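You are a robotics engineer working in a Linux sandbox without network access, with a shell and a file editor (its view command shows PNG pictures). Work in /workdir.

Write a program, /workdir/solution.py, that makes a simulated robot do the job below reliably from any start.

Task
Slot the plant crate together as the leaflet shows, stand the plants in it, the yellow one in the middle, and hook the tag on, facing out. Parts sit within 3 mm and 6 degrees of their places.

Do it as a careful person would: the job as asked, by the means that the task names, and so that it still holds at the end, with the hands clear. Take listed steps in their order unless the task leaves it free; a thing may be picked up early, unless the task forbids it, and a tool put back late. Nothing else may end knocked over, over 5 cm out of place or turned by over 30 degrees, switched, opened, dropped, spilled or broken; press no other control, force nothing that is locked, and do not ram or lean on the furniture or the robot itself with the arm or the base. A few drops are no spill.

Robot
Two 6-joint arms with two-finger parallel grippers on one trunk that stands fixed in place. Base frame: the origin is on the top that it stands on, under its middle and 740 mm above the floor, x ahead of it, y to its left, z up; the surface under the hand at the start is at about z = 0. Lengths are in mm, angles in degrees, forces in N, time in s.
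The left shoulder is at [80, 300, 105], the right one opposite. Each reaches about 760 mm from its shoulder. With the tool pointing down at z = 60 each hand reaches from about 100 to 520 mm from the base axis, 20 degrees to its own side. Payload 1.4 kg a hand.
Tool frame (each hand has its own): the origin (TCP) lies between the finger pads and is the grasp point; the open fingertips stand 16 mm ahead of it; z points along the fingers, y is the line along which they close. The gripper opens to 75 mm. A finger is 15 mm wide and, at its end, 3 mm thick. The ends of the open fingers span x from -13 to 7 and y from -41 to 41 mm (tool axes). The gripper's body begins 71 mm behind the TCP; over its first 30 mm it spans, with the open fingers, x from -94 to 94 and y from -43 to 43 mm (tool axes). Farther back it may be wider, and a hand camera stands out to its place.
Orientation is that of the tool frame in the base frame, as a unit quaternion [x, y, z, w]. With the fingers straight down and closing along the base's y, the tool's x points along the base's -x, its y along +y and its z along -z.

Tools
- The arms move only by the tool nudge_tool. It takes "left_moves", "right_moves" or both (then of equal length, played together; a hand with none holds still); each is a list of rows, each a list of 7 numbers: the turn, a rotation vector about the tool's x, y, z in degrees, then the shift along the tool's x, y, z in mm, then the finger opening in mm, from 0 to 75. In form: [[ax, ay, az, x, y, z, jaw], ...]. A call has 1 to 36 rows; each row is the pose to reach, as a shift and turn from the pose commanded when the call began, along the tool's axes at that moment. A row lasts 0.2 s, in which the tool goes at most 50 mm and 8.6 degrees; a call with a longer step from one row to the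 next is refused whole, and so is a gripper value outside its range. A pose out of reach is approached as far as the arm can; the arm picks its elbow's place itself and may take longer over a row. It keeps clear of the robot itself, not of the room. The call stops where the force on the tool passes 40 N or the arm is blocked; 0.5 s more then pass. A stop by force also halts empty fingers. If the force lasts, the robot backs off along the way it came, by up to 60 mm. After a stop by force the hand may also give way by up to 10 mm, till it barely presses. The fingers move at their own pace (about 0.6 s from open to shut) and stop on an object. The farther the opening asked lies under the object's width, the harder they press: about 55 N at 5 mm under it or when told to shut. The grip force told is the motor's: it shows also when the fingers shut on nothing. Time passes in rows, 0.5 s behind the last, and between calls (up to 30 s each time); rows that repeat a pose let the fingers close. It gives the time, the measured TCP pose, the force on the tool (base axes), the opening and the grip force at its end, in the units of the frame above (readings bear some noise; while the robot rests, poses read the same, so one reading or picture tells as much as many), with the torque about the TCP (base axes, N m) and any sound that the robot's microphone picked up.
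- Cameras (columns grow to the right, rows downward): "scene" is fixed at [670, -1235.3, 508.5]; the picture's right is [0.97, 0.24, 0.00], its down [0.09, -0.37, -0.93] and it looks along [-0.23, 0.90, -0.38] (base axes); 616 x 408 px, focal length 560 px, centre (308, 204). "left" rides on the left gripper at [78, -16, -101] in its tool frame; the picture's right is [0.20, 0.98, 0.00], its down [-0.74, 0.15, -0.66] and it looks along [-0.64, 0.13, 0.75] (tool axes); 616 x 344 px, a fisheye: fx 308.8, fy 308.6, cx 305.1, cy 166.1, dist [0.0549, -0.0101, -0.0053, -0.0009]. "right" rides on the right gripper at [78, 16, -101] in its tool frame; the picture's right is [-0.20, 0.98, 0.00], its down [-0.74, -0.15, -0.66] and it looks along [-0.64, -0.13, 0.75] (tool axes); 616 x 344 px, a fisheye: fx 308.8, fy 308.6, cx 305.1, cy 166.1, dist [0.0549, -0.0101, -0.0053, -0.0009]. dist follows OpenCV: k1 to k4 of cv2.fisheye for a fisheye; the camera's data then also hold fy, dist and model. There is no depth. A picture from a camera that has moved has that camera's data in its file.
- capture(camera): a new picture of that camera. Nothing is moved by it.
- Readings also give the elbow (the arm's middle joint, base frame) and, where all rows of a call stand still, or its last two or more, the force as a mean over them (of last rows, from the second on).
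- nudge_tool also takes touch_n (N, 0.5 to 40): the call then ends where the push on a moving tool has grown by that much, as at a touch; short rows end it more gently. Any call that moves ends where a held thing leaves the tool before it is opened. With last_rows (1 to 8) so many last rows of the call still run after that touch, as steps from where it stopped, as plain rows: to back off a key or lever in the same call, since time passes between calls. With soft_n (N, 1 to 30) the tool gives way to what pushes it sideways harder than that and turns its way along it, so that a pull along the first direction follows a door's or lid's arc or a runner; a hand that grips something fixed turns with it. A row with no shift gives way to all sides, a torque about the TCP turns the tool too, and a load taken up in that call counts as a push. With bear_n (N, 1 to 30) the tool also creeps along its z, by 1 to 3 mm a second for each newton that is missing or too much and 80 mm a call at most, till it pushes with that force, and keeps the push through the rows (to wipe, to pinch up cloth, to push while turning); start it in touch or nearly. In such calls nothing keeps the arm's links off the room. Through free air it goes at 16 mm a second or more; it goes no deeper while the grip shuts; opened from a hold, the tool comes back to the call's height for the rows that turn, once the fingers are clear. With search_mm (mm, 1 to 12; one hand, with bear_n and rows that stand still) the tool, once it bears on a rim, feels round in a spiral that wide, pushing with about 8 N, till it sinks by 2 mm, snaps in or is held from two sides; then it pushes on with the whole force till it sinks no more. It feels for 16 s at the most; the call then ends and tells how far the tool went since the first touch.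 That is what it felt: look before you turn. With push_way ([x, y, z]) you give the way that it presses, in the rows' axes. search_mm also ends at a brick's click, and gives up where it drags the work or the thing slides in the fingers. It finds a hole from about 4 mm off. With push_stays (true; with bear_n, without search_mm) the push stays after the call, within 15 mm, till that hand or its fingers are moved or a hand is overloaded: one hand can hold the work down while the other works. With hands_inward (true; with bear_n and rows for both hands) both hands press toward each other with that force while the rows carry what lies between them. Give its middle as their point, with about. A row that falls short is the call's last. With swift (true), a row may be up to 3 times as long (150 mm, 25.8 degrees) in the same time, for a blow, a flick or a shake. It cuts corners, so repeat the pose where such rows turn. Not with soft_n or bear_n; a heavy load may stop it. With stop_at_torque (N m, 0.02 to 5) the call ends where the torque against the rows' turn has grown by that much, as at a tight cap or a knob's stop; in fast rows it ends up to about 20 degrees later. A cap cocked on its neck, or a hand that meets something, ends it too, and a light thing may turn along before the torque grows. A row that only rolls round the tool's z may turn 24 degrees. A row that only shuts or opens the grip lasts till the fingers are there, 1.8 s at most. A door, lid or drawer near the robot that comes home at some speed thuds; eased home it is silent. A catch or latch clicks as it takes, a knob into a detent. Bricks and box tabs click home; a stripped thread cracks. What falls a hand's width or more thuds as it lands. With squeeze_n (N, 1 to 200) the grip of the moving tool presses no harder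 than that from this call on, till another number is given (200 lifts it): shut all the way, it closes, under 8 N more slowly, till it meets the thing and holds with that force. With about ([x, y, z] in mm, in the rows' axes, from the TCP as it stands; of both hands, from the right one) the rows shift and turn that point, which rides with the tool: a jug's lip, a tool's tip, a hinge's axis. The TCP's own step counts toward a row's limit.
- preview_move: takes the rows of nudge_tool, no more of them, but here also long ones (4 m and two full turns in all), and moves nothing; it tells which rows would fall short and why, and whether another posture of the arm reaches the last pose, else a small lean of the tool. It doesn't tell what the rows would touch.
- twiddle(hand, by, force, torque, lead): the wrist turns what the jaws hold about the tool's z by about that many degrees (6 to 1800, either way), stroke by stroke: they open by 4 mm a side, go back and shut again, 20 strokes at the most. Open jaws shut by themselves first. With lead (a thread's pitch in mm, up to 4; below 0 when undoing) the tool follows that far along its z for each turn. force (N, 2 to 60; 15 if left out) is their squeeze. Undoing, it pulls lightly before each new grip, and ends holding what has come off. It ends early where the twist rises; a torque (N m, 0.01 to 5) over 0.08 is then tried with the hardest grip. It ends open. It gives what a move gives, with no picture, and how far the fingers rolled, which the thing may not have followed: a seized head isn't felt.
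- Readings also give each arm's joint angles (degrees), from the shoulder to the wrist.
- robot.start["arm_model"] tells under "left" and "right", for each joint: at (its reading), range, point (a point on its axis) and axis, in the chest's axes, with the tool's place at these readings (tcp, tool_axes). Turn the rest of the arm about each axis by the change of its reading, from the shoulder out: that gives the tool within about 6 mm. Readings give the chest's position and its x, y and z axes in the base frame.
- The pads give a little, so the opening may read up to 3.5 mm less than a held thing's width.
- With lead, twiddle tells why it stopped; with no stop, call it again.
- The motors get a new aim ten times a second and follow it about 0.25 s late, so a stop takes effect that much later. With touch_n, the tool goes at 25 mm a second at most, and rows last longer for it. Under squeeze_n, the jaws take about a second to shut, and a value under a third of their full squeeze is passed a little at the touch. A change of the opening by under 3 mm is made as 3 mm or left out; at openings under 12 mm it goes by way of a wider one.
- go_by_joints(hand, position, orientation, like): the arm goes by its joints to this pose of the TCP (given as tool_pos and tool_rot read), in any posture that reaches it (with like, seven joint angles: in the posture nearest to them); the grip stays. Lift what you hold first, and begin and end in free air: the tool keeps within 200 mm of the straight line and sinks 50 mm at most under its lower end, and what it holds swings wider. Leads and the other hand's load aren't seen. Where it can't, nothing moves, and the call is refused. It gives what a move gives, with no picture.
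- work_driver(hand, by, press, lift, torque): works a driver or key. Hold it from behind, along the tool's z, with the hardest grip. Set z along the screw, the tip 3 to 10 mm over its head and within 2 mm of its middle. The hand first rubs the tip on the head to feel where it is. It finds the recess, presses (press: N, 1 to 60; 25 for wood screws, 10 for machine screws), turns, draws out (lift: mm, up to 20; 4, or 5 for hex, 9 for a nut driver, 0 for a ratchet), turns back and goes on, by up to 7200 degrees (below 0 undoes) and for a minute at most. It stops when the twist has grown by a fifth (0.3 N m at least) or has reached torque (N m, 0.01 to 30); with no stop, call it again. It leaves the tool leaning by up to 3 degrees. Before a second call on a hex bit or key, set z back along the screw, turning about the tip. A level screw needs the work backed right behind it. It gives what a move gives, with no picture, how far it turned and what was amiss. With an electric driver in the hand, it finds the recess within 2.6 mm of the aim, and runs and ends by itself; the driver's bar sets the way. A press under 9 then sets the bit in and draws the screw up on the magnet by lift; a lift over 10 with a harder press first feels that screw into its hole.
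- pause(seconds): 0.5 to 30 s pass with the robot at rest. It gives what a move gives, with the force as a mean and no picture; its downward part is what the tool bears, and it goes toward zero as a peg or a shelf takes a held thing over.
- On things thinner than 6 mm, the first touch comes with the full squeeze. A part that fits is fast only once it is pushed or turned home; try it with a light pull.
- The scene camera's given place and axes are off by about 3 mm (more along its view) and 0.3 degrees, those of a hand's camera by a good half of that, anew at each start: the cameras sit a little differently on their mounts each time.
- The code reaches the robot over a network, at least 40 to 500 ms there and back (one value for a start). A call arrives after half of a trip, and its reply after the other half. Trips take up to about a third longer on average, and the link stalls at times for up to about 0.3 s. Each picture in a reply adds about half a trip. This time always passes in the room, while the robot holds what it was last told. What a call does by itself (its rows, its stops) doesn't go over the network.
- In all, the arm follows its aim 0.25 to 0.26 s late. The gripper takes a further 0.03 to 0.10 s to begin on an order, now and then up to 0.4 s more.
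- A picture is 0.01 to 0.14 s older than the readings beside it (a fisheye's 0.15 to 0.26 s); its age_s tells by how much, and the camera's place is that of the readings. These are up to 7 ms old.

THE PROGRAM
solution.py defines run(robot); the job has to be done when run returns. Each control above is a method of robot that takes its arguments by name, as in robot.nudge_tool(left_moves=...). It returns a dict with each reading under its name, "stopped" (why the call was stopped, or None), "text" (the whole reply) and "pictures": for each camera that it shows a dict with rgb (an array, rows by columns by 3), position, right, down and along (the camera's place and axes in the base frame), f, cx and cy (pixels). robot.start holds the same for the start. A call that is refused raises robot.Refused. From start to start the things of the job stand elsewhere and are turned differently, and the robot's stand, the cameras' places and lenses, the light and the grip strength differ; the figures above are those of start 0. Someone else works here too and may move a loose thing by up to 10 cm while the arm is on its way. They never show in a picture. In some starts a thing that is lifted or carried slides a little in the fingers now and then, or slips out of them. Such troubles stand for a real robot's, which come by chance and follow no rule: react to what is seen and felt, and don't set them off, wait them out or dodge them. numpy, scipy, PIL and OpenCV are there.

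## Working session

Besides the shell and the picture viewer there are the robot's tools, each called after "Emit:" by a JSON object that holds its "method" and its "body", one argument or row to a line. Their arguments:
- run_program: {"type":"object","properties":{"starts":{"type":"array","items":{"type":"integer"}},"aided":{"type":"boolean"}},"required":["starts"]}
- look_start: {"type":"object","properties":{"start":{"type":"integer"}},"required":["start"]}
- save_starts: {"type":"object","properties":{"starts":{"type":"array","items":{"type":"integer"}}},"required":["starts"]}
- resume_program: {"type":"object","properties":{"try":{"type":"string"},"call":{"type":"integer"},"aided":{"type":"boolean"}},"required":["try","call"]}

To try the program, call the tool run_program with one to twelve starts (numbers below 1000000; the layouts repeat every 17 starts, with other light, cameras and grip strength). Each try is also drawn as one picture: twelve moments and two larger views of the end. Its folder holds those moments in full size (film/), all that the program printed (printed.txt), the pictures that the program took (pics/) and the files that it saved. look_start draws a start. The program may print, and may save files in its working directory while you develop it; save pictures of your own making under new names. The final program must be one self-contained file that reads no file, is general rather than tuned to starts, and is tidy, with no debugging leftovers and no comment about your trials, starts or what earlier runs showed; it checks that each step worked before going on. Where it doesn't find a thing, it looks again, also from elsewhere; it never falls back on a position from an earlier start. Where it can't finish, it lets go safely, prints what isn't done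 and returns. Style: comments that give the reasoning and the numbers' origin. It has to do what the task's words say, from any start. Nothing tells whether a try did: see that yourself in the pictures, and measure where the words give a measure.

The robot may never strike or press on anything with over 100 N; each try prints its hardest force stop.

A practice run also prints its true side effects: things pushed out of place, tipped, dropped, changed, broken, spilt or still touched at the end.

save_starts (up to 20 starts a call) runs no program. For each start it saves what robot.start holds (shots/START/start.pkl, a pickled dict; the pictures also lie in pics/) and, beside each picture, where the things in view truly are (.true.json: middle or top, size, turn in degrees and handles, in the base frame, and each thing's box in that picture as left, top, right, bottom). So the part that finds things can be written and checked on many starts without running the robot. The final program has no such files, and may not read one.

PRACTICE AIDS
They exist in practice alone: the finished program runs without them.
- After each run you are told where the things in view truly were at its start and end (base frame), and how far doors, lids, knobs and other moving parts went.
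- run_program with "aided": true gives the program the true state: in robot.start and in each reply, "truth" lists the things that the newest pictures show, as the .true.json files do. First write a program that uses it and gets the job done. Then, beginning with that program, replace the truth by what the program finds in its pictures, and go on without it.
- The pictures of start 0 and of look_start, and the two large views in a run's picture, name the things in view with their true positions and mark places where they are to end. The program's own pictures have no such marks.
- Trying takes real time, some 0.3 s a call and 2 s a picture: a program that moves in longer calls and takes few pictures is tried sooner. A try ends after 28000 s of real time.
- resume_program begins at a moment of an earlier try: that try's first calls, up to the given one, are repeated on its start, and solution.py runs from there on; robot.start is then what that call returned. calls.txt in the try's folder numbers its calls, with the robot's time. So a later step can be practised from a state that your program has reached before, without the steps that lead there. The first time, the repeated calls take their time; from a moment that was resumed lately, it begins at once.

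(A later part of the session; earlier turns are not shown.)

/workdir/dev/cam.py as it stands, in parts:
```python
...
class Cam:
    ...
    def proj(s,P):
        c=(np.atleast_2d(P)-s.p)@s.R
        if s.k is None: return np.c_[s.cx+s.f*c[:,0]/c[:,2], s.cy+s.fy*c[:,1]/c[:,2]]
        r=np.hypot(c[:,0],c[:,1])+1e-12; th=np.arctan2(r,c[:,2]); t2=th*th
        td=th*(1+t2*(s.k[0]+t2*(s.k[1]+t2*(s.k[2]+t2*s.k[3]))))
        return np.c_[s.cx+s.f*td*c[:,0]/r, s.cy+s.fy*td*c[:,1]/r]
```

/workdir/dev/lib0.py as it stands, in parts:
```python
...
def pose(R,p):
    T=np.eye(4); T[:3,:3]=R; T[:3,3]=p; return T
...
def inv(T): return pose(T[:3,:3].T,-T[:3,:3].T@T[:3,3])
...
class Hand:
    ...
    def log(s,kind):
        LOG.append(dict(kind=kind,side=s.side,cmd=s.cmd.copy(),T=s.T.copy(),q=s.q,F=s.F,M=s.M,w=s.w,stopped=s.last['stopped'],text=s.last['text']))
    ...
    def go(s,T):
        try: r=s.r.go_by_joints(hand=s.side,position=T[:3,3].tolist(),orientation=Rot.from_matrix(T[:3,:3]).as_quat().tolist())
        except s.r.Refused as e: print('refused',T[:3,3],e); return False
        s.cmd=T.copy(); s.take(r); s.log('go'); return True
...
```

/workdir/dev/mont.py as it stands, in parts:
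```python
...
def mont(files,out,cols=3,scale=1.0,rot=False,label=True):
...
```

View /workdir/v/a.png

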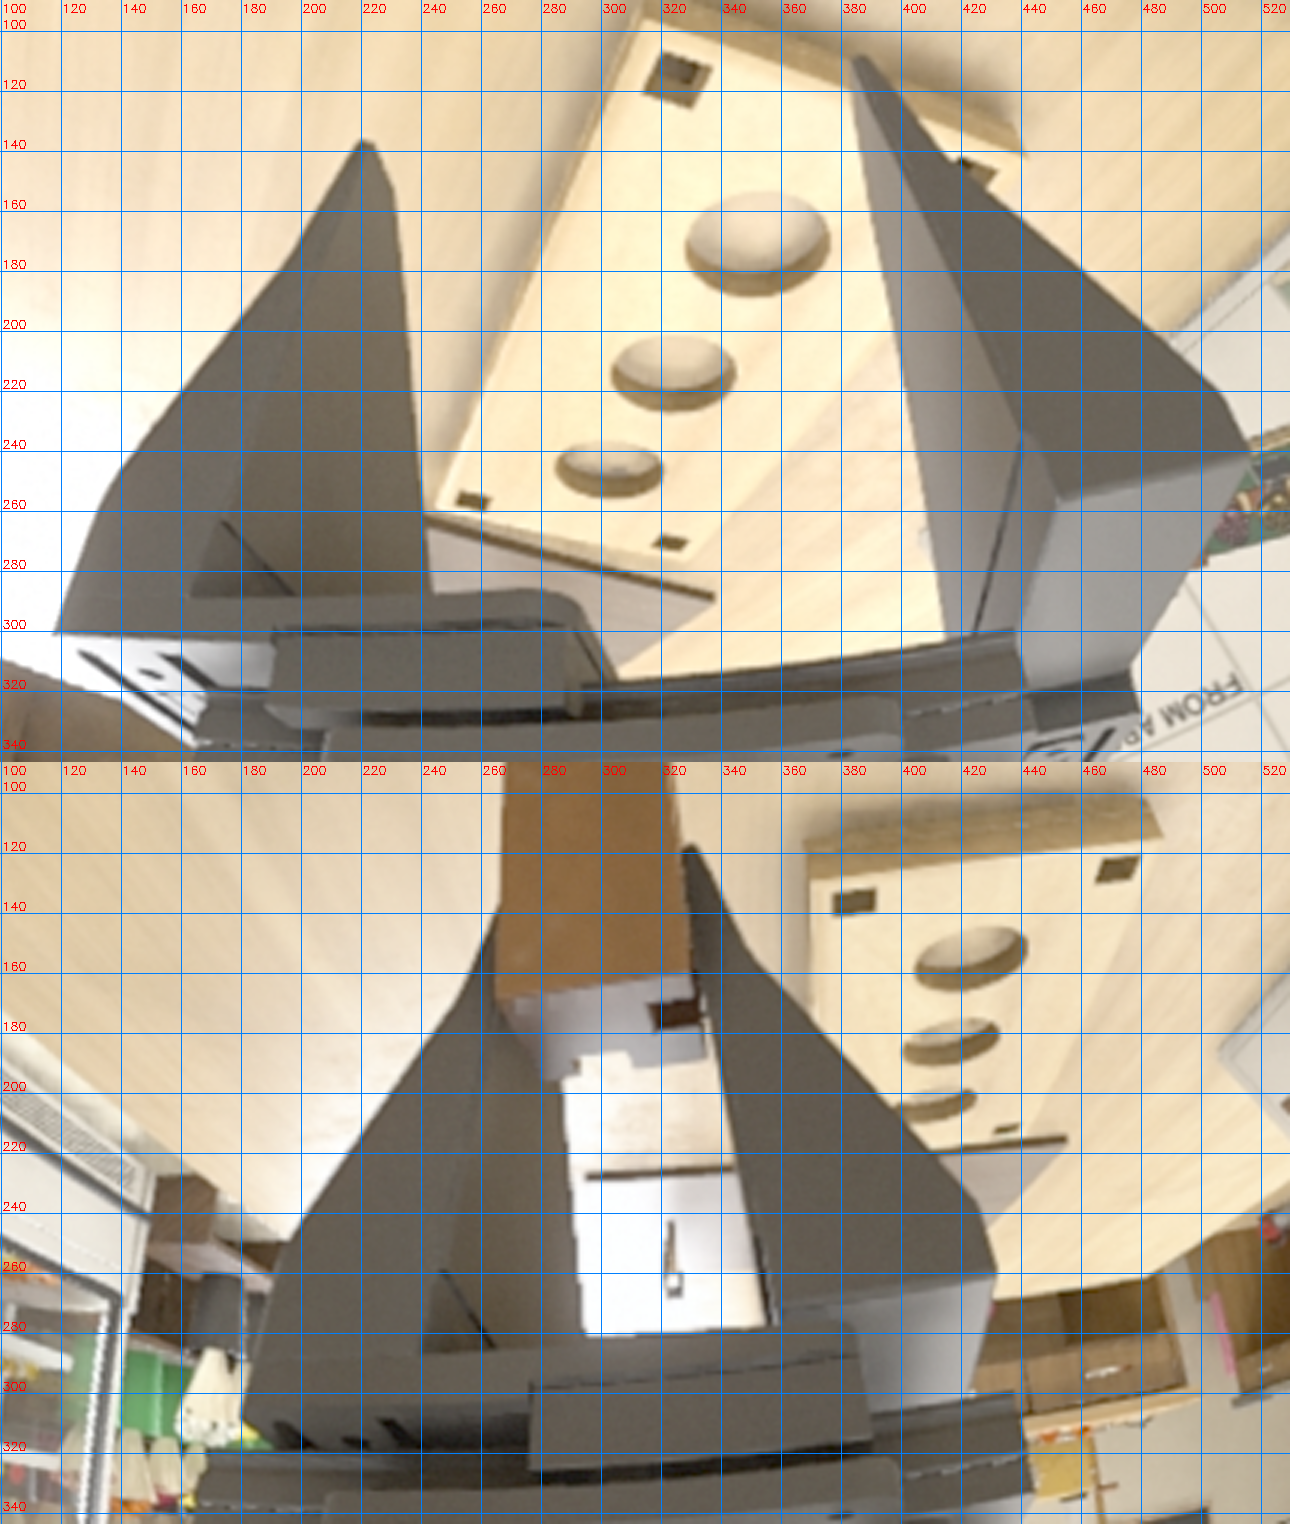

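```bash
cd /workdir; python3 - <<'E'
import sys; sys.path.insert(0,'dev')
from lib0 import *; from cam import *
from scipy.optimize import least_squares
L=pickle.load(open('runs/004_start0/log.pkl','rb'))
ps=[l for l in L if l['kind']=='pic' and l['cam']=='right']
for l in ps[:4]:
    c=Cam(l['pic']); X=inv(l['T'])@pose(c.R,c.p); print(np.round(X[:3],3).tolist())
c.p=X[:3,3]; c.R=X[:3,:3]
def tri(a,b,s):
    f=lambda P: np.r_[c.proj(P+[0,s*37.45,0])[0]-a,c.proj(P+[0,s*11.7,0])[0]-b]
    r=least_squares(f,[0,0,0.]); print(r.x,r.fun)
for a,b in [((386,108),(329,117)),((414,141),(350,155)),((507,222),(425,237)),((517,241),(432,259)),((452,257),(358,272))]: tri(a,b,1)
for a,b in [((196,177),(252,170)),((138,248),(197,246)),((117,301),(180,308)),((173,263),(246,259)),((190,299),(276,298)),((292,290),(384,278))]: tri(a,b,-1)
def ray_plane(u,y):
    r=least_squares(lambda v:c.proj([v[0],y,v[1]])[0]-u,[0,0.]); return r.x
for u in [(221,137),(226,140),(231,155),(237,220),(243,287)]: print(u,ray_plane(np.array(u),-37.45))
for u in [(384,110),(383,120),(392,170),(402,230),(414,302),(440,235),(425,300)]: print(u,ray_plane(np.array(u),37.45))
for i in range(17):
    s=pickle.load(open(f'shots/{i}/start.pkl','rb')); p=s['pictures']['right']; c=Cam(p)
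    T=pose(Rot.from_quat(s['right_tool_rot']).as_matrix(),s['right_tool_pos']); X=inv(T)@pose(c.R,c.p)
    g=cv2.cvtColor(p['rgb'],cv2.COLOR_RGB2GRAY)
    print(i,X[:3,3],np.round(X[:3,2]*100,1),p['f'],p['fy'],p['cx'],p['cy'],p['dist'].tolist(),s['right_tool_pos'])
E
```

```text
[[-0.201, -0.739, -0.643, 77.612], [0.98, -0.153, -0.13, 16.441], [-0.002, -0.656, 0.755, -101.163]]
[[-0.202, -0.741, -0.641, 77.051], [0.979, -0.155, -0.129, 16.427], [-0.004, -0.654, 0.757, -100.873]]
[[-0.204, -0.74, -0.641, 77.046], [0.979, -0.153, -0.134, 16.105], [0.001, -0.655, 0.756, -100.375]]
[[-0.203, -0.74, -0.642, 77.425], [0.979, -0.153, -0.133, 16.899], [0.0, -0.655, 0.755, -101.024]]
[ 3.9  0.8 16.3] [-0.  -0.1  0.   0.1]
[ 1.1  7.1 -7.5] [ 0.3  2.  -0.3 -1.9]
[  3.4  24.2 -52.6] [-0.1 -0.7  0.1  0.6]
[  3.3  24.4 -59.7] [-0.  -0.1  0.   0.1]
[  3.2   4.2 -60.1] [-0.  -0.2  0.   0.2]
[ 0.8 -9.5 -7.4] [ 0.2  1.  -0.2 -1. ]
[  1.6 -24.5 -43.9] [ 0.1  1.  -0.1 -0.9]
[  1.9 -24.8 -66.5] [-0.2  2.3  0.  -2. ]
[  3.7  -4.6 -52.2] [ 0.   0.3 -0.  -0.3]
[  4.6   5.7 -65.7] [ 0.   1.  -0.1 -0.9]
[ -0.6  34.4 -61.2] [-0.1 -0.7  0.1  0.7]
(221, 137) [ 6.1 12.7]
(226, 140) [ 1.5 16.4]
(231, 155) [-6.4 14.6]
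(237, 220) [-26.4 -10. ]
(243, 287) [-44.1 -36.1]
(384, 110) [ 2.6 17. ]
(383, 120) [-5.7 21.5]
(392, 170) [-21.9   3.5]
(402, 230) [-38.4 -19. ]
(414, 302) [-51.  -48.9]
(440, 235) [ 12.5 -58.5]
(425, 300) [-26.5 -58.8]
0 [  77.    16.3 -101.2] [-64.3 -13.2  75.4] 308.8 308.6 305.1 166.1 [0.0549, -0.0101, -0.0053, -0.0009] [188.8, -627.9, 121.2]
1 [  78.2   15.6 -101.3] [-64.4 -13.4  75.4] 308.8 308.6 305.1 166.1 [0.0549, -0.0101, -0.0053, -0.0009] [398.0, -296.4, 121.9]
2 [  77.6   16.9 -101.2] [-64.3 -13.3  75.4] 308.8 308.6 305.1 166.1 [0.0549, -0.0101, -0.0053, -0.0009] [396.9, -296.9, 122.0]
3 [  77.3   15.7 -101.5] [-64.3 -13.4  75.4] 308.8 308.6 305.1 166.1 [0.0549, -0.0101, -0.0053, -0.0009] [396.3, -297.0, 122.4]
4 [  77.9   15.6 -100.9] [-64.4 -13.4  75.3] 308.8 308.6 305.1 166.1 [0.0549, -0.0101, -0.0053, -0.0009] [396.7, -296.9, 122.2]
5 [  77.2   15.6 -101.2] [-64.5 -13.2  75.3] 308.8 308.6 305.1 166.1 [0.0549, -0.0101, -0.0053, -0.0009] [398.9, -296.6, 121.3]
6 [  78.4   16.5 -101.4] [-64.2 -13.2  75.5] 308.8 308.6 305.1 166.1 [0.0549, -0.0101, -0.0053, -0.0009] [188.7, -628.4, 120.8]
7 [  78.    15.6 -101. ] [-64.3 -13.5  75.4] 308.8 308.6 305.1 166.1 [0.0549, -0.0101, -0.0053, -0.0009] [396.6, -296.4, 121.9]
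8 [  77.2   15.9 -101.1] [-64.3 -13.2  75.4] 308.8 308.6 305.1 166.1 [0.0549, -0.0101, -0.0053, -0.0009] [396.7, -297.1, 121.8]
9 [  78.3   16.6 -100.9] [-64.4 -13.5  75.3] 308.8 308.6 305.1 166.1 [0.0549, -0.0101, -0.0053, -0.0009] [397.0, -296.7, 121.9]
10 [  77.6   15.5 -101. ] [-64.2 -13.6  75.5] 308.8 308.6 305.1 166.1 [0.0549, -0.0101, -0.0053, -0.0009] [394.5, -296.6, 123.7]
11 [  78.    16.7 -101.3] [-64.4 -13.2  75.4] 308.8 308.6 305.1 166.1 [0.0549, -0.0101, -0.0053, -0.0009] [188.5, -627.2, 121.1]
12 [  77.    16.3 -101. ] [-64.2 -13.5  75.5] 308.8 308.6 305.1 166.1 [0.0549, -0.0101, -0.0053, -0.0009] [396.5, -296.8, 122.5]
13 [  76.8   16.3 -101.2] [-64.2 -13.3  75.5] 308.8 308.6 305.1 166.1 [0.0549, -0.0101, -0.0053, -0.0009] [397.1, -296.6, 122.0]
14 [  77.7   16.8 -101.2] [-64.3 -13.4  75.4] 308.8 308.6 305.1 166.1 [0.0549, -0.0101, -0.0053, -0.0009] [396.3, -296.7, 121.6]
15 [  77.8   15.2 -101.1] [-64.4 -13.2  75.4] 308.8 308.6 305.1 166.1 [0.0549, -0.0101, -0.0053, -0.0009] [188.4, -628.0, 121.5]
16 [  77.9   15.6 -101.1] [-64.2 -13.2  75.5] 308.8 308.6 305.1 166.1 [0.0549, -0.0101, -0.0053, -0.0009] [394.3, -296.6, 125.7]
```

```bash
cd /workdir; cat > dev/vis.py <<'E'
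import cv2
import numpy as np
from scipy.spatial import cKDTree
from scipy.spatial.transform import Rotation as Rot

def pose(R=None,p=(0,0,0)):
    T=np.eye(4)
    if R is not None: T[:3,:3]=R
    T[:3,3]=p; return T
def inv(T): return pose(T[:3,:3].T,-T[:3,:3].T@T[:3,3])
def rot(v): return Rot.from_rotvec(np.radians(np.asarray(v,float))).as_matrix()
def rv(T): return np.degrees(Rot.from_matrix(T[:3,:3]).as_rotvec())
def flat(x,y,yaw=0,z=0): return pose(rot([0,0,yaw]),(x,y,z))
def app(T,P): return P@T[:3,:3].T+T[:3,3]
def twist(v): return pose(rot(v[3:]),v[:3])

class Shape:
    def __init__(s):
        s.pts=np.zeros((0,3)); s.tan=np.zeros((0,3)); s.line=np.zeros(0,int); s.wt=np.zeros(0); s.boxes=[]; s.n=0
    def add(s,P,Tn,wt):
        s.pts=np.vstack([s.pts,P]); s.tan=np.vstack([s.tan,Tn]); s.line=np.r_[s.line,np.full(len(P),s.n)]; s.wt=np.r_[s.wt,np.full(len(P),wt)]; s.n+=1
    def edge(s,a,b,wt=1,n=None):
        a=np.array(a,float); b=np.array(b,float); L=np.linalg.norm(b-a); n=n or max(3,int(round(L/(1.5 if L<30 else 3))))
        m=min(1.0/L,.2)
        t=m+(1-2*m)*(np.arange(n)+.5)/n
        s.add(a+t[:,None]*(b-a),np.tile((b-a)/L,(n,1)),wt)
    def loop(s,xy,z,wt=1,n=None):
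        for a,b in zip(xy,np.roll(xy,-1,0)): s.edge((*a,z),(*b,z),wt,n)
    def prism(s,xy,z0,z1,wt=1,low=1,n=None):
        s.loop(xy,z1,wt,n)
        if low: s.loop(xy,z0,wt*low,n)
        for a in xy: s.edge((*a,z0),(*a,z1),wt)
    def circle(s,x,y,z,r,wt=1):
        a=np.linspace(0,2*np.pi,60,endpoint=False)
        s.add(np.c_[x+r*np.cos(a),y+r*np.sin(a),0*a+z],np.c_[-np.sin(a),np.cos(a),0*a],wt)
    def box(s,x0,x1,y0,y1,z0,z1): s.boxes.append([[x0,y0,z0],[x1,y1,z1]])
    def block(s,x,y,w,d,z0,z1,wt=1,low=1):
        s.prism(rect(x,y,w,d),z0,z1,wt,low); s.box(x-w/2,x+w/2,y-d/2,y+d/2,z0,z1)
def rect(x,y,w,d): return np.array([[x-w/2,y-d/2],[x+w/2,y-d/2],[x+w/2,y+d/2],[x-w/2,y+d/2]])

D=dict(ax=111.,ay=44.,m=13.2,hs=64.,hr=22.,go=-2.,gw=7.5,gd=7.,tw=12.,to=0.,pw=24.,fl=252.,fw=118.,rw=36.,rl=196.,hl=130.,he=42.,hw=19.,hz=20.,st=6.,sh=50.,ll=210.,le=76.)
def floor_shape(d=D):
    s=Shape(); s.block(0,0,d['fl'],d['fw'],0,20,.3,.3)
    for a in(-1,1):
        for b in(-1,1): s.loop(rect(a*d['ax'],b*d['ay'],d['m'],d['m']),20,1,8)
    for a in(-1,0,1): s.circle(a*d['hs'],0,20,d['hr'])
    return s
def post_shape(d=D):
    # origin: middle of the shoulder; grooves open to +x and +y
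    s=Shape(); h=d['pw']/2; a=d['go']-d['gw']/2; b=d['go']+d['gw']/2; e=h-d['gd']
    xy=np.array([(-h,-h),(h,-h),(h,a),(e,a),(e,b),(h,b),(h,h),(b,h),(b,e),(a,e),(a,h),(-h,h)])
    s.prism(xy,0,58,n=6)
    for bx in[(-h,h,-h,a),(-h,a,-h,h),(-h,e,-h,e),(b,h,b,h)]: s.box(*bx,0,58)
    t=d['tw']/2; o=d['to']
    r=rect(o,o,2*t,2*t); s.loop(r,-11,1,8)
    for p in r: s.edge((*p,-11),(*p,0))
    s.box(o-t,o+t,o-t,o+t,-11,1)
    return s
def slat_shape(L,d=D):
    s=Shape(); s.block(0,0,L,d['st'],0,d['sh']); return s
def rack_shape(d=D):
    s=Shape(); s.block(0,0,240,300,0,8,.5,0)
    s.block(0,-110,d['rl'],d['rw'],8,20,.5,.5)
    for u,v,L in[(-58,-20,d['he']),(58,-20,d['he']),(0,60,d['hl']),(0,120,d['hl'])]:
        w=(d['hw']-7)/2
        for k in(-1,1): s.block(u,v+k*(3.5+w/2),L,w,8,d['hz'],.3,.3)
    return s
def rack_parts(d=D):
    ps=post_shape(d); out=[(rack_shape(d),np.eye(4))]
    for u,y in zip((-78,-26,26,78),(0,90,90,0)): out.append((ps,flat(u,-110,y,20)))
    for u,v,L in[(-58,-20,d['le']),(58,-20,d['le']),(0,60,d['ll']),(0,120,d['ll'])]: out.append((slat_shape(L,d),flat(u,v,0,8)))
    return out

X_NOM=pose(np.array([[-0.203,-0.7405,-0.643],[0.979,-0.1535,-0.133],[0,-0.655,0.754]]),(77.7,16.1,-101.1))
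u_,_,v_=np.linalg.svd(X_NOM[:3,:3]); X_NOM[:3,:3]=u_@v_
FINGER=np.array([(4,0,16.5),(-4,0,16.5),(4,2,16.5),(3,9,-7.5),(-17,0,-3),(3,25,-46),(-45,1,-35),(4,25,-68),(4,0,-68),(-60,1,-55)],float)
class View:
    def __init__(s,pic,width=None):
        R=np.array([pic['right'],pic['down'],pic['along']],float).T; u,_,v=np.linalg.svd(R)
        s.T=pose(u@v,pic['position']); s.f=np.array([pic['f'],pic.get('fy',pic['f'])]); s.c=np.array([pic['cx'],pic['cy']]); s.k=pic.get('dist')
        s.rgb=np.asarray(pic['rgb']); s.h,s.w=s.rgb.shape[:2]
        s.img=cv2.GaussianBlur(np.sqrt(s.rgb.astype(np.float32)+8)*16,(0,0),.6)
        s.free=np.ones((s.h,s.w),np.uint8)
        if width is not None:
            for k in(-1,1):
                F=FINGER.copy(); F[:,1]=k*(F[:,1]+width/2)
                u=s.px(app(inv(X_NOM),F))
                for idx in([0,1,2,3,4],[3,4,5,6,7,8,9,0]):
                    cv2.fillConvexPoly(s.free,cv2.convexHull(u[idx].astype(np.int32)),0)
            s.free[275:,150:470]=0
            s.free=cv2.erode(s.free,np.ones((11,11),np.uint8))
    def px(s,C):
        if s.k is None: return s.c+s.f*C[...,:2]/np.maximum(C[...,2:],1)
        r=np.hypot(C[...,0],C[...,1])+1e-9; th=np.minimum(np.arctan2(r,C[...,2]),1.5); t2=th*th; k=s.k
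        td=th*(1+t2*(k[0]+t2*(k[1]+t2*(k[2]+t2*k[3]))))
        return s.c+s.f*C[...,:2]*(td/r)[...,None]
    def usable(s,u,m=3):
        ok=(u[...,0]>m)&(u[...,0]<s.w-1-m)&(u[...,1]>m)&(u[...,1]<s.h-1-m)
        i=np.clip(np.rint(u).astype(int),0,[s.w-1,s.h-1])
        return ok&(s.free[i[...,1],i[...,0]]>0)

def hidden(P,parts):
    """P: points in the camera frame; parts: (shape, pose in the camera frame)"""
    out=np.zeros(len(P),bool)
    for sh,T in parts:
        if not sh.boxes: continue
        Ti=inv(T); o=Ti[:3,3]; d=P@Ti[:3,:3].T; d[np.abs(d)<1e-9]=1e-9
        B=np.array(sh.boxes,float); lo=(B[:,0]+.05-o)[None]/d[:,None]; hi=(B[:,1]-.05-o)[None]/d[:,None]
        t0=np.minimum(lo,hi).max(2); t1=np.maximum(lo,hi).min(2)
        out|=((t0<t1)&(t0<1)&(t1>0)).any(1)
    return out

def visible(view,parts,others=(),gap=2.5):
    """indices of the usable edge samples of each part"""
    P=np.vstack([app(T,sh.pts) for sh,T in parts]); Tn=np.vstack([sh.tan@T[:3,:3].T for sh,T in parts])
    who=np.concatenate([np.full(len(sh.pts),i) for i,(sh,T) in enumerate(parts)]); loc=np.concatenate([np.arange(len(sh.pts)) for sh,T in parts])
    line=np.concatenate([sh.line+1000*i for i,(sh,T) in enumerate(parts)])
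    u=view.px(P); k=np.flatnonzero(view.usable(u)&(P[:,2]>5))
    k=k[~hidden(P[k],list(parts)+list(others))]
    t=view.px(P[k]+.5*Tn[k])-u[k]; L=np.linalg.norm(t,axis=1); keep=L*np.linalg.norm(P[k],axis=1)/view.f[0]>.15; k=k[keep]; t=t[keep]/L[keep,None]
    if gap and len(k):
        pr=cKDTree(u[k]).query_pairs(6,output_type='ndarray'); a,b=pr.T
        d=u[k[a]]-u[k[b]]; bad=(line[k[a]]!=line[k[b]])&(np.abs((t[a]*t[b]).sum(1))>.9)&(np.abs(d[:,0]*t[a,1]-d[:,1]*t[a,0])<gap)&(np.abs(d[:,0]*t[a,1]-d[:,1]*t[a,0])>.4)
        keep=np.ones(len(k),bool); keep[a[bad]]=False; keep[b[bad]]=False; k=k[keep]
    return who[k],loc[k]

def find_edges(view,u,t,line,reach,sigma):
    n=np.c_[-t[:,1],t[:,0]]; s=np.arange(-reach-1,reach+1.01,.5)
    g=u[:,None,None]+s[None,:,None,None]*n[:,None,None]+np.array([-1,0,1])[None,None,:,None]*t[:,None,None]
    g=g.reshape(len(u),-1,2).astype(np.float32)
    pr=cv2.remap(view.img,g[...,0],g[...,1],cv2.INTER_CUBIC,borderMode=cv2.BORDER_REPLICATE).reshape(len(u),len(s),3,3).mean(2)
    d=(pr[:,2:]-pr[:,:-2]); s=s[1:-1]
    # neighbours along the same edge vote together
    acc=d.copy(); cnt=np.ones(len(u))
    for j in(1,2):
        same=(line[j:]==line[:-j])&(np.linalg.norm(u[j:]-u[:-j],axis=1)<9)
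        acc[j:]+=d[:-j]*same[:,None,None]; acc[:-j]+=d[j:]*same[:,None,None]; cnt[j:]+=same; cnt[:-j]+=same
    d=acc/cnt[:,None,None]; m=d.mean(2,keepdims=True)
    mag=np.sqrt(m[...,0]**2+4*((d-m)**2).mean(2))
    peak=(mag[:,1:-1]>=mag[:,:-2])&(mag[:,1:-1]>mag[:,2:])
    sc=np.where(peak,np.sqrt(mag[:,1:-1])*np.exp(-.5*(s[1:-1]/sigma)**2),0)
    j=sc.argmax(1)+1; i=np.arange(len(u)); a,b,c=mag[i,j-1],mag[i,j],mag[i,j+1]
    off=s[j]+.25*(a-c)/np.minimum(a-2*b+c,-1e-6)
    strength=np.where(sc.max(1)>0,b,0)
    return n,np.clip(off,-reach-1,reach+1),strength

def gather(parts,who,loc):
    P=np.zeros((len(who),3)); Tn=P.copy(); line=np.zeros(len(who),int); wt=np.zeros(len(who))
    for i,(sh,T) in enumerate(parts):
        m=who==i; P[m]=app(T,sh.pts[loc[m]]); Tn[m]=sh.tan[loc[m]]@T[:3,:3].T; line[m]=sh.line[loc[m]]+1000*i; wt[m]=sh.wt[loc[m]]
    return P,Tn,line,wt

def fit(view,parts,T0,sig,others=(),reaches=(10,6,4,3,2,2),start=None):
    """pose of a rigid group in the camera frame; sig: prior spread (mm, degrees) in the group's own axes"""
    T=(T0 if start is None else start).copy(); sig=np.asarray(sig,float)
    for reach in reaches:
        pc=[(sh,T@A) for sh,A in parts]; who,loc=visible(view,pc,others)
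        if len(who)<12: return T,dict(n=0,good=0,rms=9,cov=np.eye(6)*1e4)
        L,Lt,line,wt=gather(parts,who,loc); P=app(T,L); u=view.px(P); t=view.px(P+.5*Lt@T[:3,:3].T)-u; t/=np.linalg.norm(t,axis=1)[:,None]
        n,off,st=find_edges(view,u,t,line,reach,reach*.6); aim=u+n*off[:,None]
        w0=wt*np.clip((st-1)/5,0,1)
        for it in range(3):
            P=app(T,L); u=view.px(P); r=((aim-u)*n).sum(1)
            G=np.stack([((view.px(P+T[:3,a]*.1)-u)*n).sum(1)*10 for a in range(3)],1)
            J=np.c_[G,np.cross(L,G)*np.pi/180]
            w=w0/(1+(r/(.25*reach))**2)**2
            Dl=inv(T0)@T; e=np.r_[Dl[:3,3],rv(Dl)]
            H=(J*w[:,None]).T@J+np.diag(1/sig**2)
            T=T@twist(np.linalg.solve(H,(J*w[:,None]).T@r-e/sig**2))
    ok=(np.abs(r)<1)&(st>2.5)
    return T,dict(n=wt.sum(),good=(wt*ok).sum()/wt.sum(),rms=np.sqrt((w*r*r).sum()/w.sum()),cov=np.linalg.inv(H),who=who,loc=loc,aim=aim,nrm=n,w=w,u=u,r=r,st=st)

def oriented(view,blur):
    gx=cv2.Sobel(view.img,cv2.CV_32F,1,0)/8; gy=cv2.Sobel(view.img,cv2.CV_32F,0,1)/8
    out=[]
    for a in np.arange(8)*np.pi/8:
        d=gx*np.cos(a)+gy*np.sin(a); e=-gx*np.sin(a)+gy*np.cos(a)
        f=lambda d:np.sqrt(d.mean(2)**2+4*d.var(2))
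        m=np.clip((f(d)-2*f(e))/6,0,1).astype(np.float32)*view.free
        m=cv2.GaussianBlur(cv2.dilate(m,np.ones((2*blur+1,)*2,np.uint8)),(0,0),blur*.6)
        out.append(m)
    return np.array(out)

def coarse(view,parts,T0,cands,others=(),blur=2,top=4):
    """cands: candidate poses (n,4,4)"""
    who,loc=visible(view,[(sh,T0@A) for sh,A in parts],others,gap=0)
    if len(who)<12: return [T0]
    L,Lt,line,wt=gather(parts,who,loc); k=np.unique(np.searchsorted(np.cumsum(wt),np.linspace(0,wt.sum()*.999,200))); L=L[k]; Lt=Lt[k]
    maps=oriented(view,blur); P=app(T0,L); t=view.px(P+Lt@T0[:3,:3].T)-view.px(P); b=np.rint((np.arctan2(t[:,1],t[:,0])+np.pi/2)/(np.pi/8)).astype(int)%8
    u=view.px((np.einsum('nij,kj->nki',cands[:,:3,:3],L)+cands[:,None,:3,3]).astype(np.float32))
    i=np.clip(np.rint(u).astype(int),0,[view.w-1,view.h-1]); ok=view.usable(u,0)
    sc=np.where(ok,maps[b[None],i[...,1],i[...,0]],.25).mean(1)
    out=[]
    for _ in range(top):
        j=sc.argmax(); out.append(cands[j]); sc[np.abs(u[:,::10]-u[j,::10]).mean((1,2))<2.5]=-1
    return out

def wobble(T0,span=5,step=.7):
    a=np.arange(-span,span+.01,step); g=np.stack(np.meshgrid(a,a,np.arange(-4,4.1,2)),-1).reshape(-1,3)
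    R=Rot.from_rotvec(np.radians(g)).as_matrix(); C=np.tile(np.eye(4),(len(g),1,1)); C[:,:3,:3]=R
    piv=app(inv(X_NOM),np.array([-45,0,-170.])); C[:,:3,3]=piv-R@piv
    return C@T0

def track(view,parts,T0,others=()):
    best=None
    for S in coarse(view,parts,T0,wobble(T0),others):
        T,q=fit(view,parts,T0,[30,30,30,8,8,8],others,start=S)
        if best is None or q['good']>best[1]['good']: best=T,q
    return best

def draw(view,res,K=2,crop=None):
    im=cv2.resize(view.rgb[:,:,::-1],None,fx=K,fy=K,interpolation=cv2.INTER_CUBIC)
    for q in res:
        if 'u' not in q: continue
        for u,r,st in zip(q['u'],q['r'],q['st']):
            cv2.circle(im,tuple(np.rint(((u+.5)*K-.5)*8).astype(int)),8,(0,255,0) if abs(r)<1 and st>2.5 else (0,0,255),-1,cv2.LINE_AA,3)
    if crop: im=im[crop[1]*K:crop[3]*K,crop[0]*K:crop[2]*K]
    return im
E
cat > dev/t1.py <<'E'
import sys; sys.path.insert(0,'/workdir/dev')
from vis import *; import pickle,time; from mont import mont
np.set_printoptions(precision=2,suppress=True,linewidth=200)
L=pickle.load(open('runs/004_start0/log.pkl','rb'))
ps=[l for l in L if l['kind']=='pic' and l['cam']=='right']
W={'floor':flat(467,-282,-39),'rack':flat(222,-65,-41)}
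outs=[]
for l in ps[:17]:
    v=View(l['pic'],l['w']); g='floor' if l['tag']=='floor' else 'rack'
    parts=[(floor_shape(),np.eye(4))] if g=='floor' else rack_parts()
    t=time.time(); T,q=track(v,parts,inv(v.T)@W[g])
    tool=W[g]@inv(T)@inv(X_NOM); rd=v.T@inv(X_NOM); E=inv(rd)@tool
    print(g,'%.1fs n %d good %.2f rms %.2f'%(time.time()-t,q['n'],q['good'],q['rms']),'err(tool axes)',E[:3,3],rv(E),'sd',np.sqrt(np.diag(q['cov'])))
    outs.append(draw(v,[q],2)[:560,150:1100])
mont([outs[i] for i in(0,1,5,10,12,13)],'v/a.png',2)
E
python3 dev/t1.py
```

```text
floor 0.6s n 372 good 0.82 rms 0.26 err(tool axes) [-1.03 -1.36 -2.47] [ 1.54 -1.08 -2.29] sd [0.31 0.12 0.34 0.31 0.13 0.07]
floor 0.6s n 368 good 0.80 rms 0.29 err(tool axes) [ 1.96  0.33 -2.52] [ 2.05 -1.16 -2.45] sd [0.25 0.11 0.25 0.26 0.12 0.07]
floor 0.5s n 301 good 0.76 rms 0.27 err(tool axes) [ 1.38  0.4  -4.14] [ 1.75 -1.29 -2.33] sd [0.41 0.13 0.24 0.24 0.1  0.09]
floor 0.4s n 176 good 0.81 rms 0.20 err(tool axes) [ 1.56  0.51 -3.  ] [ 1.28 -0.95 -2.75] sd [0.29 0.15 0.13 0.19 0.08 0.14]
floor 0.4s n 336 good 0.86 rms 0.26 err(tool axes) [2.51 1.4  1.31] [ 0.97  1.01 -2.38] sd [0.13 0.27 0.11 0.11 0.07 0.14]
floor 0.5s n 314 good 0.65 rms 0.27 err(tool axes) [ 2.55  0.73 -1.26] [ 2.2   0.7  -2.07] sd [0.12 0.18 0.23 0.24 0.19 0.11]
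floor 0.4s n 241 good 0.74 rms 0.26 err(tool axes) [ 3.37 -0.11 -0.32] [ 0.97 -0.1  -2.94] sd [0.22 0.23 0.37 0.34 0.16 0.12]
floor 0.4s n 322 good 0.82 rms 0.32 err(tool axes) [-1.23 -6.44  0.52] [ 0.15 -1.29 -2.78] sd [0.83 0.49 0.76 0.46 0.23 0.13]
rack 1.1s n 1094 good 0.71 rms 0.27 err(tool axes) [ 2.46 -2.96 -3.58] [ 2.87  0.67 -2.  ] sd [0.08 0.11 0.14 0.06 0.06 0.03]
rack 1.1s n 1069 good 0.76 rms 0.28 err(tool axes) [ 2.42 -3.58 -2.01] [ 3.17  0.32 -2.24] sd [0.08 0.1  0.11 0.05 0.06 0.03]
rack 0.9s n 917 good 0.74 rms 0.27 err(tool axes) [ 0.67 -3.82  0.24] [ 3.61 -0.36 -2.14] sd [0.14 0.11 0.1  0.05 0.07 0.06]
rack 0.8s n 995 good 0.71 rms 0.24 err(tool axes) [ 3.9  -2.69 -2.82] [ 2.43  2.38 -2.46] sd [0.08 0.12 0.11 0.05 0.05 0.03]
rack 0.9s n 907 good 0.78 rms 0.26 err(tool axes) [ 5.83 -2.26 -5.62] [ 0.17  3.39 -2.22] sd [0.17 0.08 0.11 0.05 0.07 0.05]
rack 0.9s n 1012 good 0.79 rms 0.27 err(tool axes) [ 4.99 -0.69 -3.73] [-0.3   3.07 -2.37] sd [0.08 0.06 0.1  0.06 0.07 0.04]
rack 1.0s n 1118 good 0.82 rms 0.26 err(tool axes) [ 4.86 -0.63 -4.84] [ 0.28  3.56 -2.09] sd [0.12 0.05 0.1  0.06 0.07 0.04]
rack 0.6s n 428 good 0.64 rms 0.24 err(tool axes) [ 3.09 -0.65 -2.27] [ 2.96  0.65 -2.64] sd [0.5  0.19 0.24 0.13 0.18 0.21]
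rack 0.7s n 550 good 0.80 rms 0.25 err(tool axes) [ 2.22 -1.12 -2.88] [ 2.17 -2.37 -2.1 ] sd [0.14 0.12 0.17 0.08 0.11 0.06]
```

View /workdir/v/a.png

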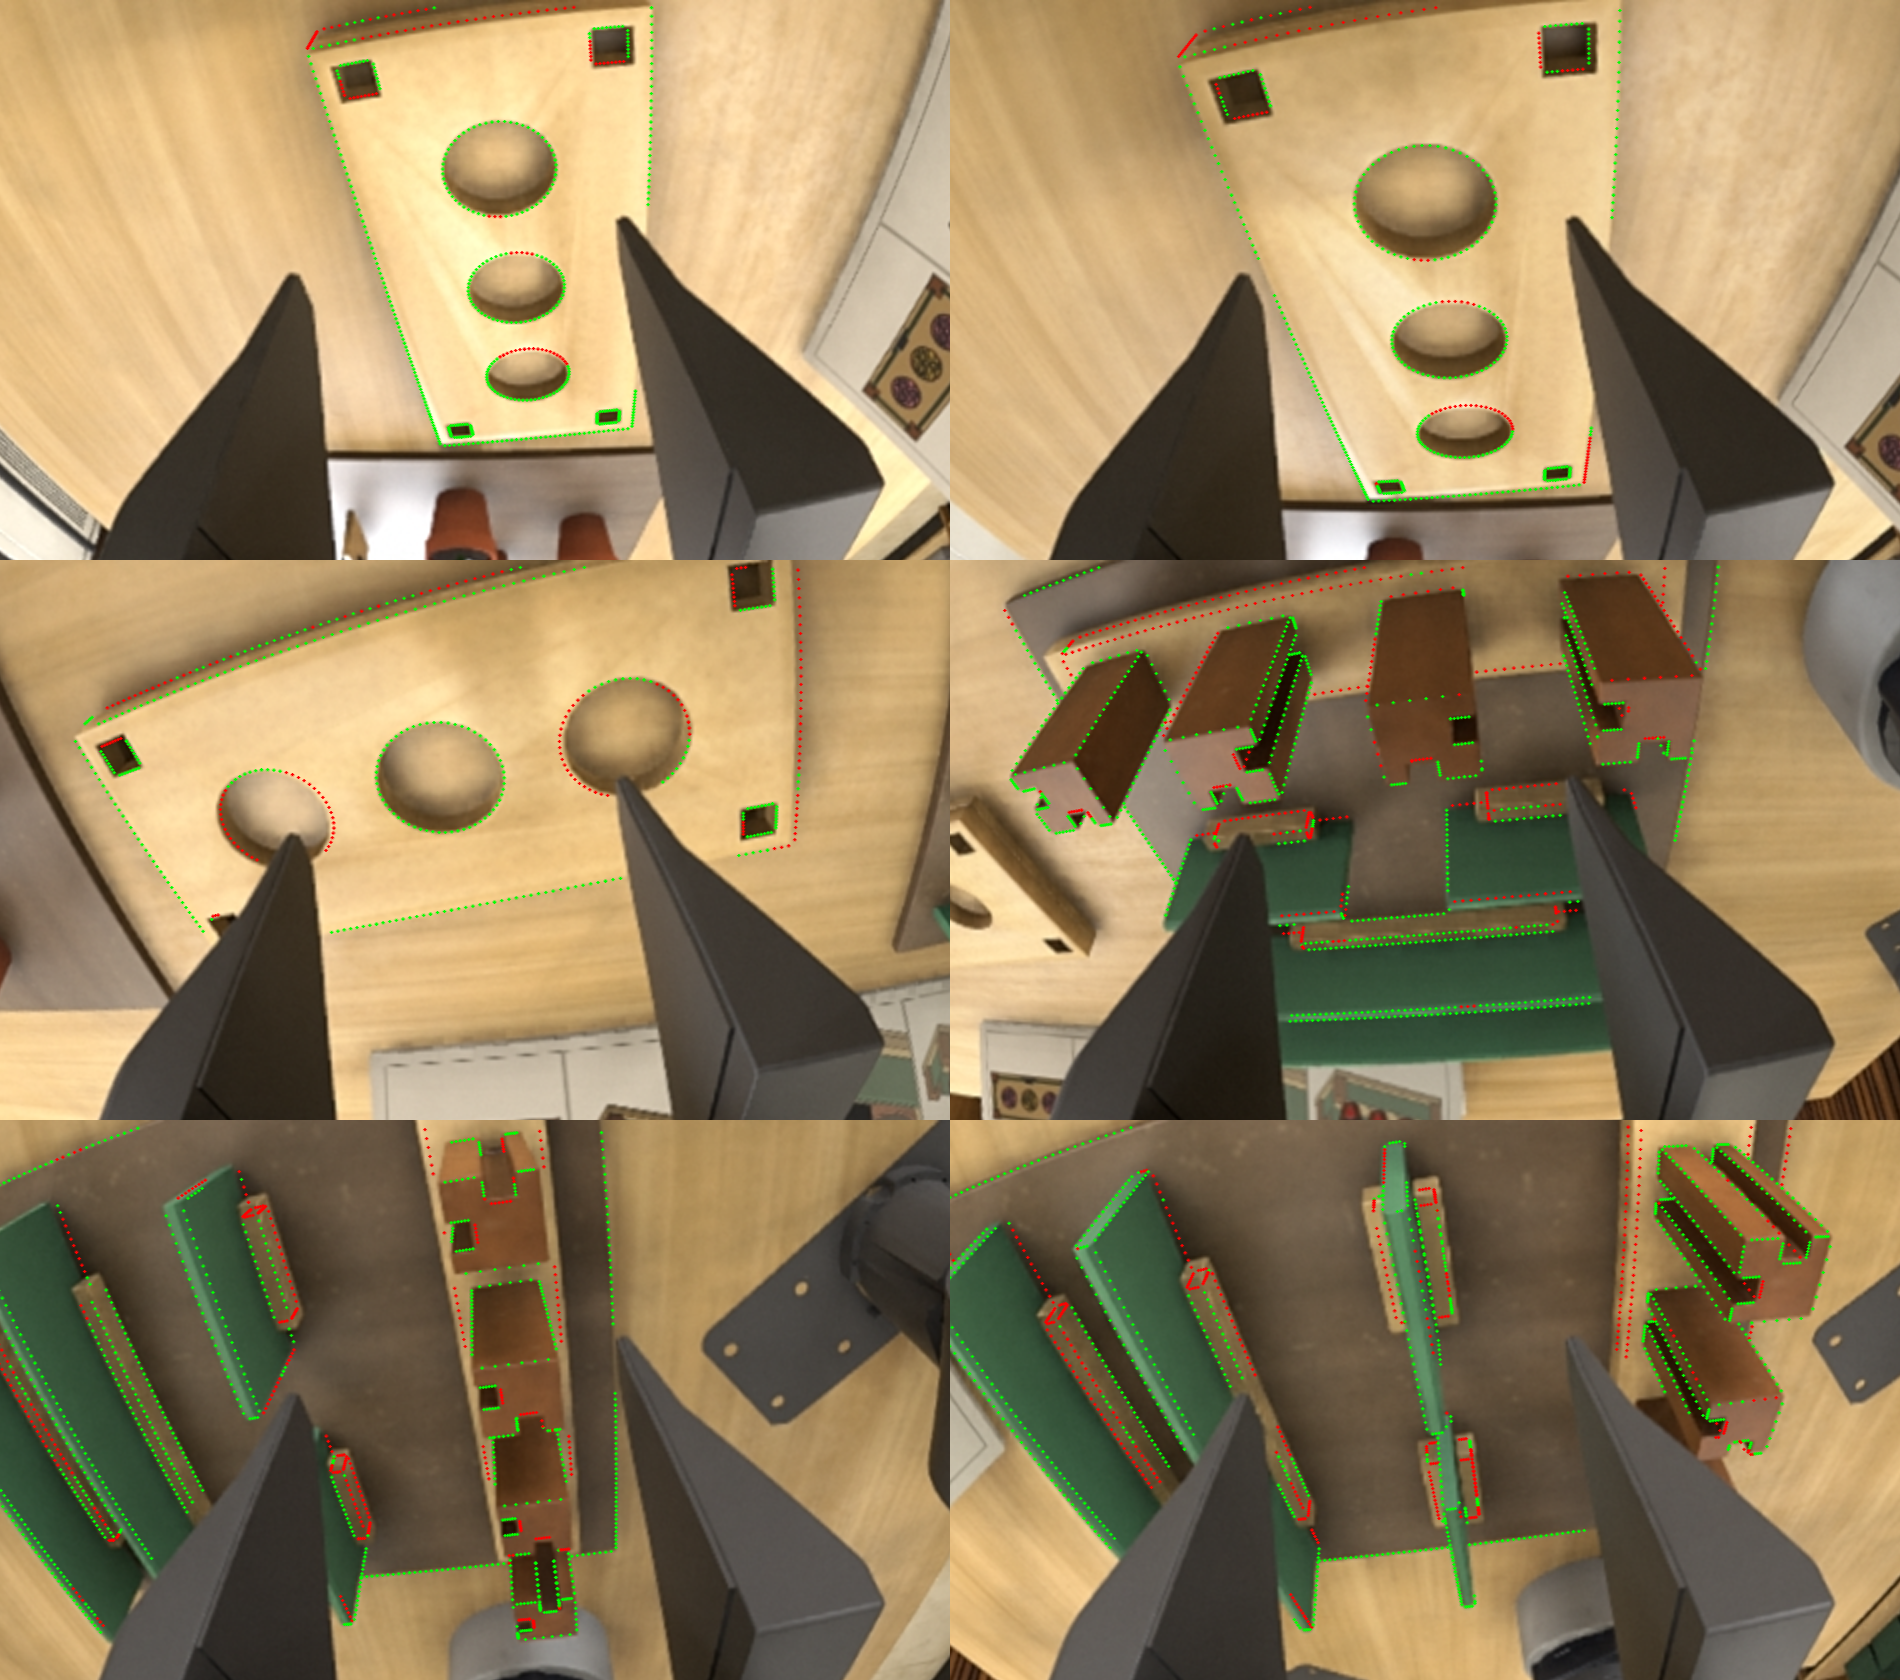

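```bash
cd /workdir; cat > dev/ba.py <<'E'
import sys; sys.path.insert(0,'/workdir/dev')
from vis import *; import pickle,time; from mont import mont
np.set_printoptions(precision=2,suppress=True,linewidth=200)
def bundle(views,Ts,mk,d,keys,rounds=((4,3),(4,3),(3,2),(3,2),(2,2),(2,2),(2,2))):
    for reach in rounds:
        parts=mk(d); dp=[]
        for k in keys:
            for eps in(.003,-.003):
                e=dict(d); e[k]+=eps; p2=mk(e)
                if all(len(a[0].pts)==len(b[0].pts) for a,b in zip(parts,p2)): break
            dp.append((p2,eps))
        H=np.eye(len(keys))*.05; g=np.zeros(len(keys)); res=[]
        for i,v in enumerate(views):
            Ts[i],q=fit(v,parts,Ts[i],[30]*3+[8]*3,reaches=reach); T=Ts[i]; res.append(q)
            L=gather(parts,q['who'],q['loc'])[0]; P=app(T,L); u=v.px(P); n=q['nrm']; r=((q['aim']-u)*n).sum(1)
            G=np.stack([((v.px(P+T[:3,a]*.1)-u)*n).sum(1)*10 for a in range(3)],1); J=np.c_[G,np.cross(L,G)*np.pi/180]
            K=np.stack([((gather(p2,q['who'],q['loc'])[0]-L)*G).sum(1)/eps for p2,eps in dp],1)
            w=np.clip((q['st']-1)/5,0,1)/(1+(r/(.4*reach[0]))**2)**2
            A=(J*w[:,None]).T@J+np.eye(6)*1e-3; K2=K-J@np.linalg.solve(A,(J*w[:,None]).T@K)
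            H+=(K2*w[:,None]).T@K2; g+=(K2*w[:,None]).T@r
        x=np.linalg.solve(H,g)
        for k,a in zip(keys,x): d[k]+=a
    print({k:(round(float(d[k]),2),round(float(s),2)) for k,s in zip(keys,np.sqrt(np.diag(np.linalg.inv(H))))}, np.array([q['good'] for q in res]))
    return res
if __name__=='__main__':
    L=pickle.load(open('runs/004_start0/log.pkl','rb'))
    ps=[l for l in L if l['kind']=='pic' and l['cam']=='right']
    W={'floor':flat(467,-282,-39),'rack':flat(222,-65,-41)}
    d=dict(D); d.update(rl=204,rw=33,he=46,hw=21,hl=126,gd=6.3,m=14)
    outs=[]
    for g,sel,mk,keys in[('floor',ps[:8],lambda d:[(floor_shape(d),np.eye(4))],['ax','ay','m','hs','hr','fw']),('rack',ps[8:19],rack_parts,['go','gw','gd','pw','rw','rl','hl','he','hw','hz','st','sh','ll','le'])]:
        vs=[View(l['pic'],l['w']) for l in sel]; Ts=[track(v,mk(d),inv(v.T)@W[g])[0] for v in vs]
        res=bundle(vs,Ts,mk,d,keys)
        outs+=[draw(v,[q],2)[:460,150:1100] for v,q in zip(vs,res)]
    mont([outs[i] for i in(1,5,10,13)],'v/a.png',2)
E
python3 dev/ba.py
```

```text
{'ax': (112.09, 0.07), 'ay': (45.13, 0.07), 'm': (14.26, 0.08), 'hs': (66.04, 0.06), 'hr': (21.94, 0.03), 'fw': (117.89, 0.13)} [1.   0.99 0.97 0.92 0.95 0.99 1.   0.98]
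{'go': (-2.49, 0.03), 'gw': (7.43, 0.04), 'gd': (5.8, 0.04), 'pw': (23.64, 0.03), 'rw': (31.72, 0.15), 'rl': (205.67, 0.83), 'hl': (126.71, 0.49), 'he': (49.38, 0.13), 'hw': (23.51, 0.08), 'hz': (19.2, 0.07), 'st': (6.25, 0.05), 'sh': (48.36, 0.06), 'll': (209.64, 0.14), 'le': (75.5, 0.1)} [0.83 0.9  0.88 0.82 0.86 0.86 0.9  0.9  0.9  0.88 0.87]
```

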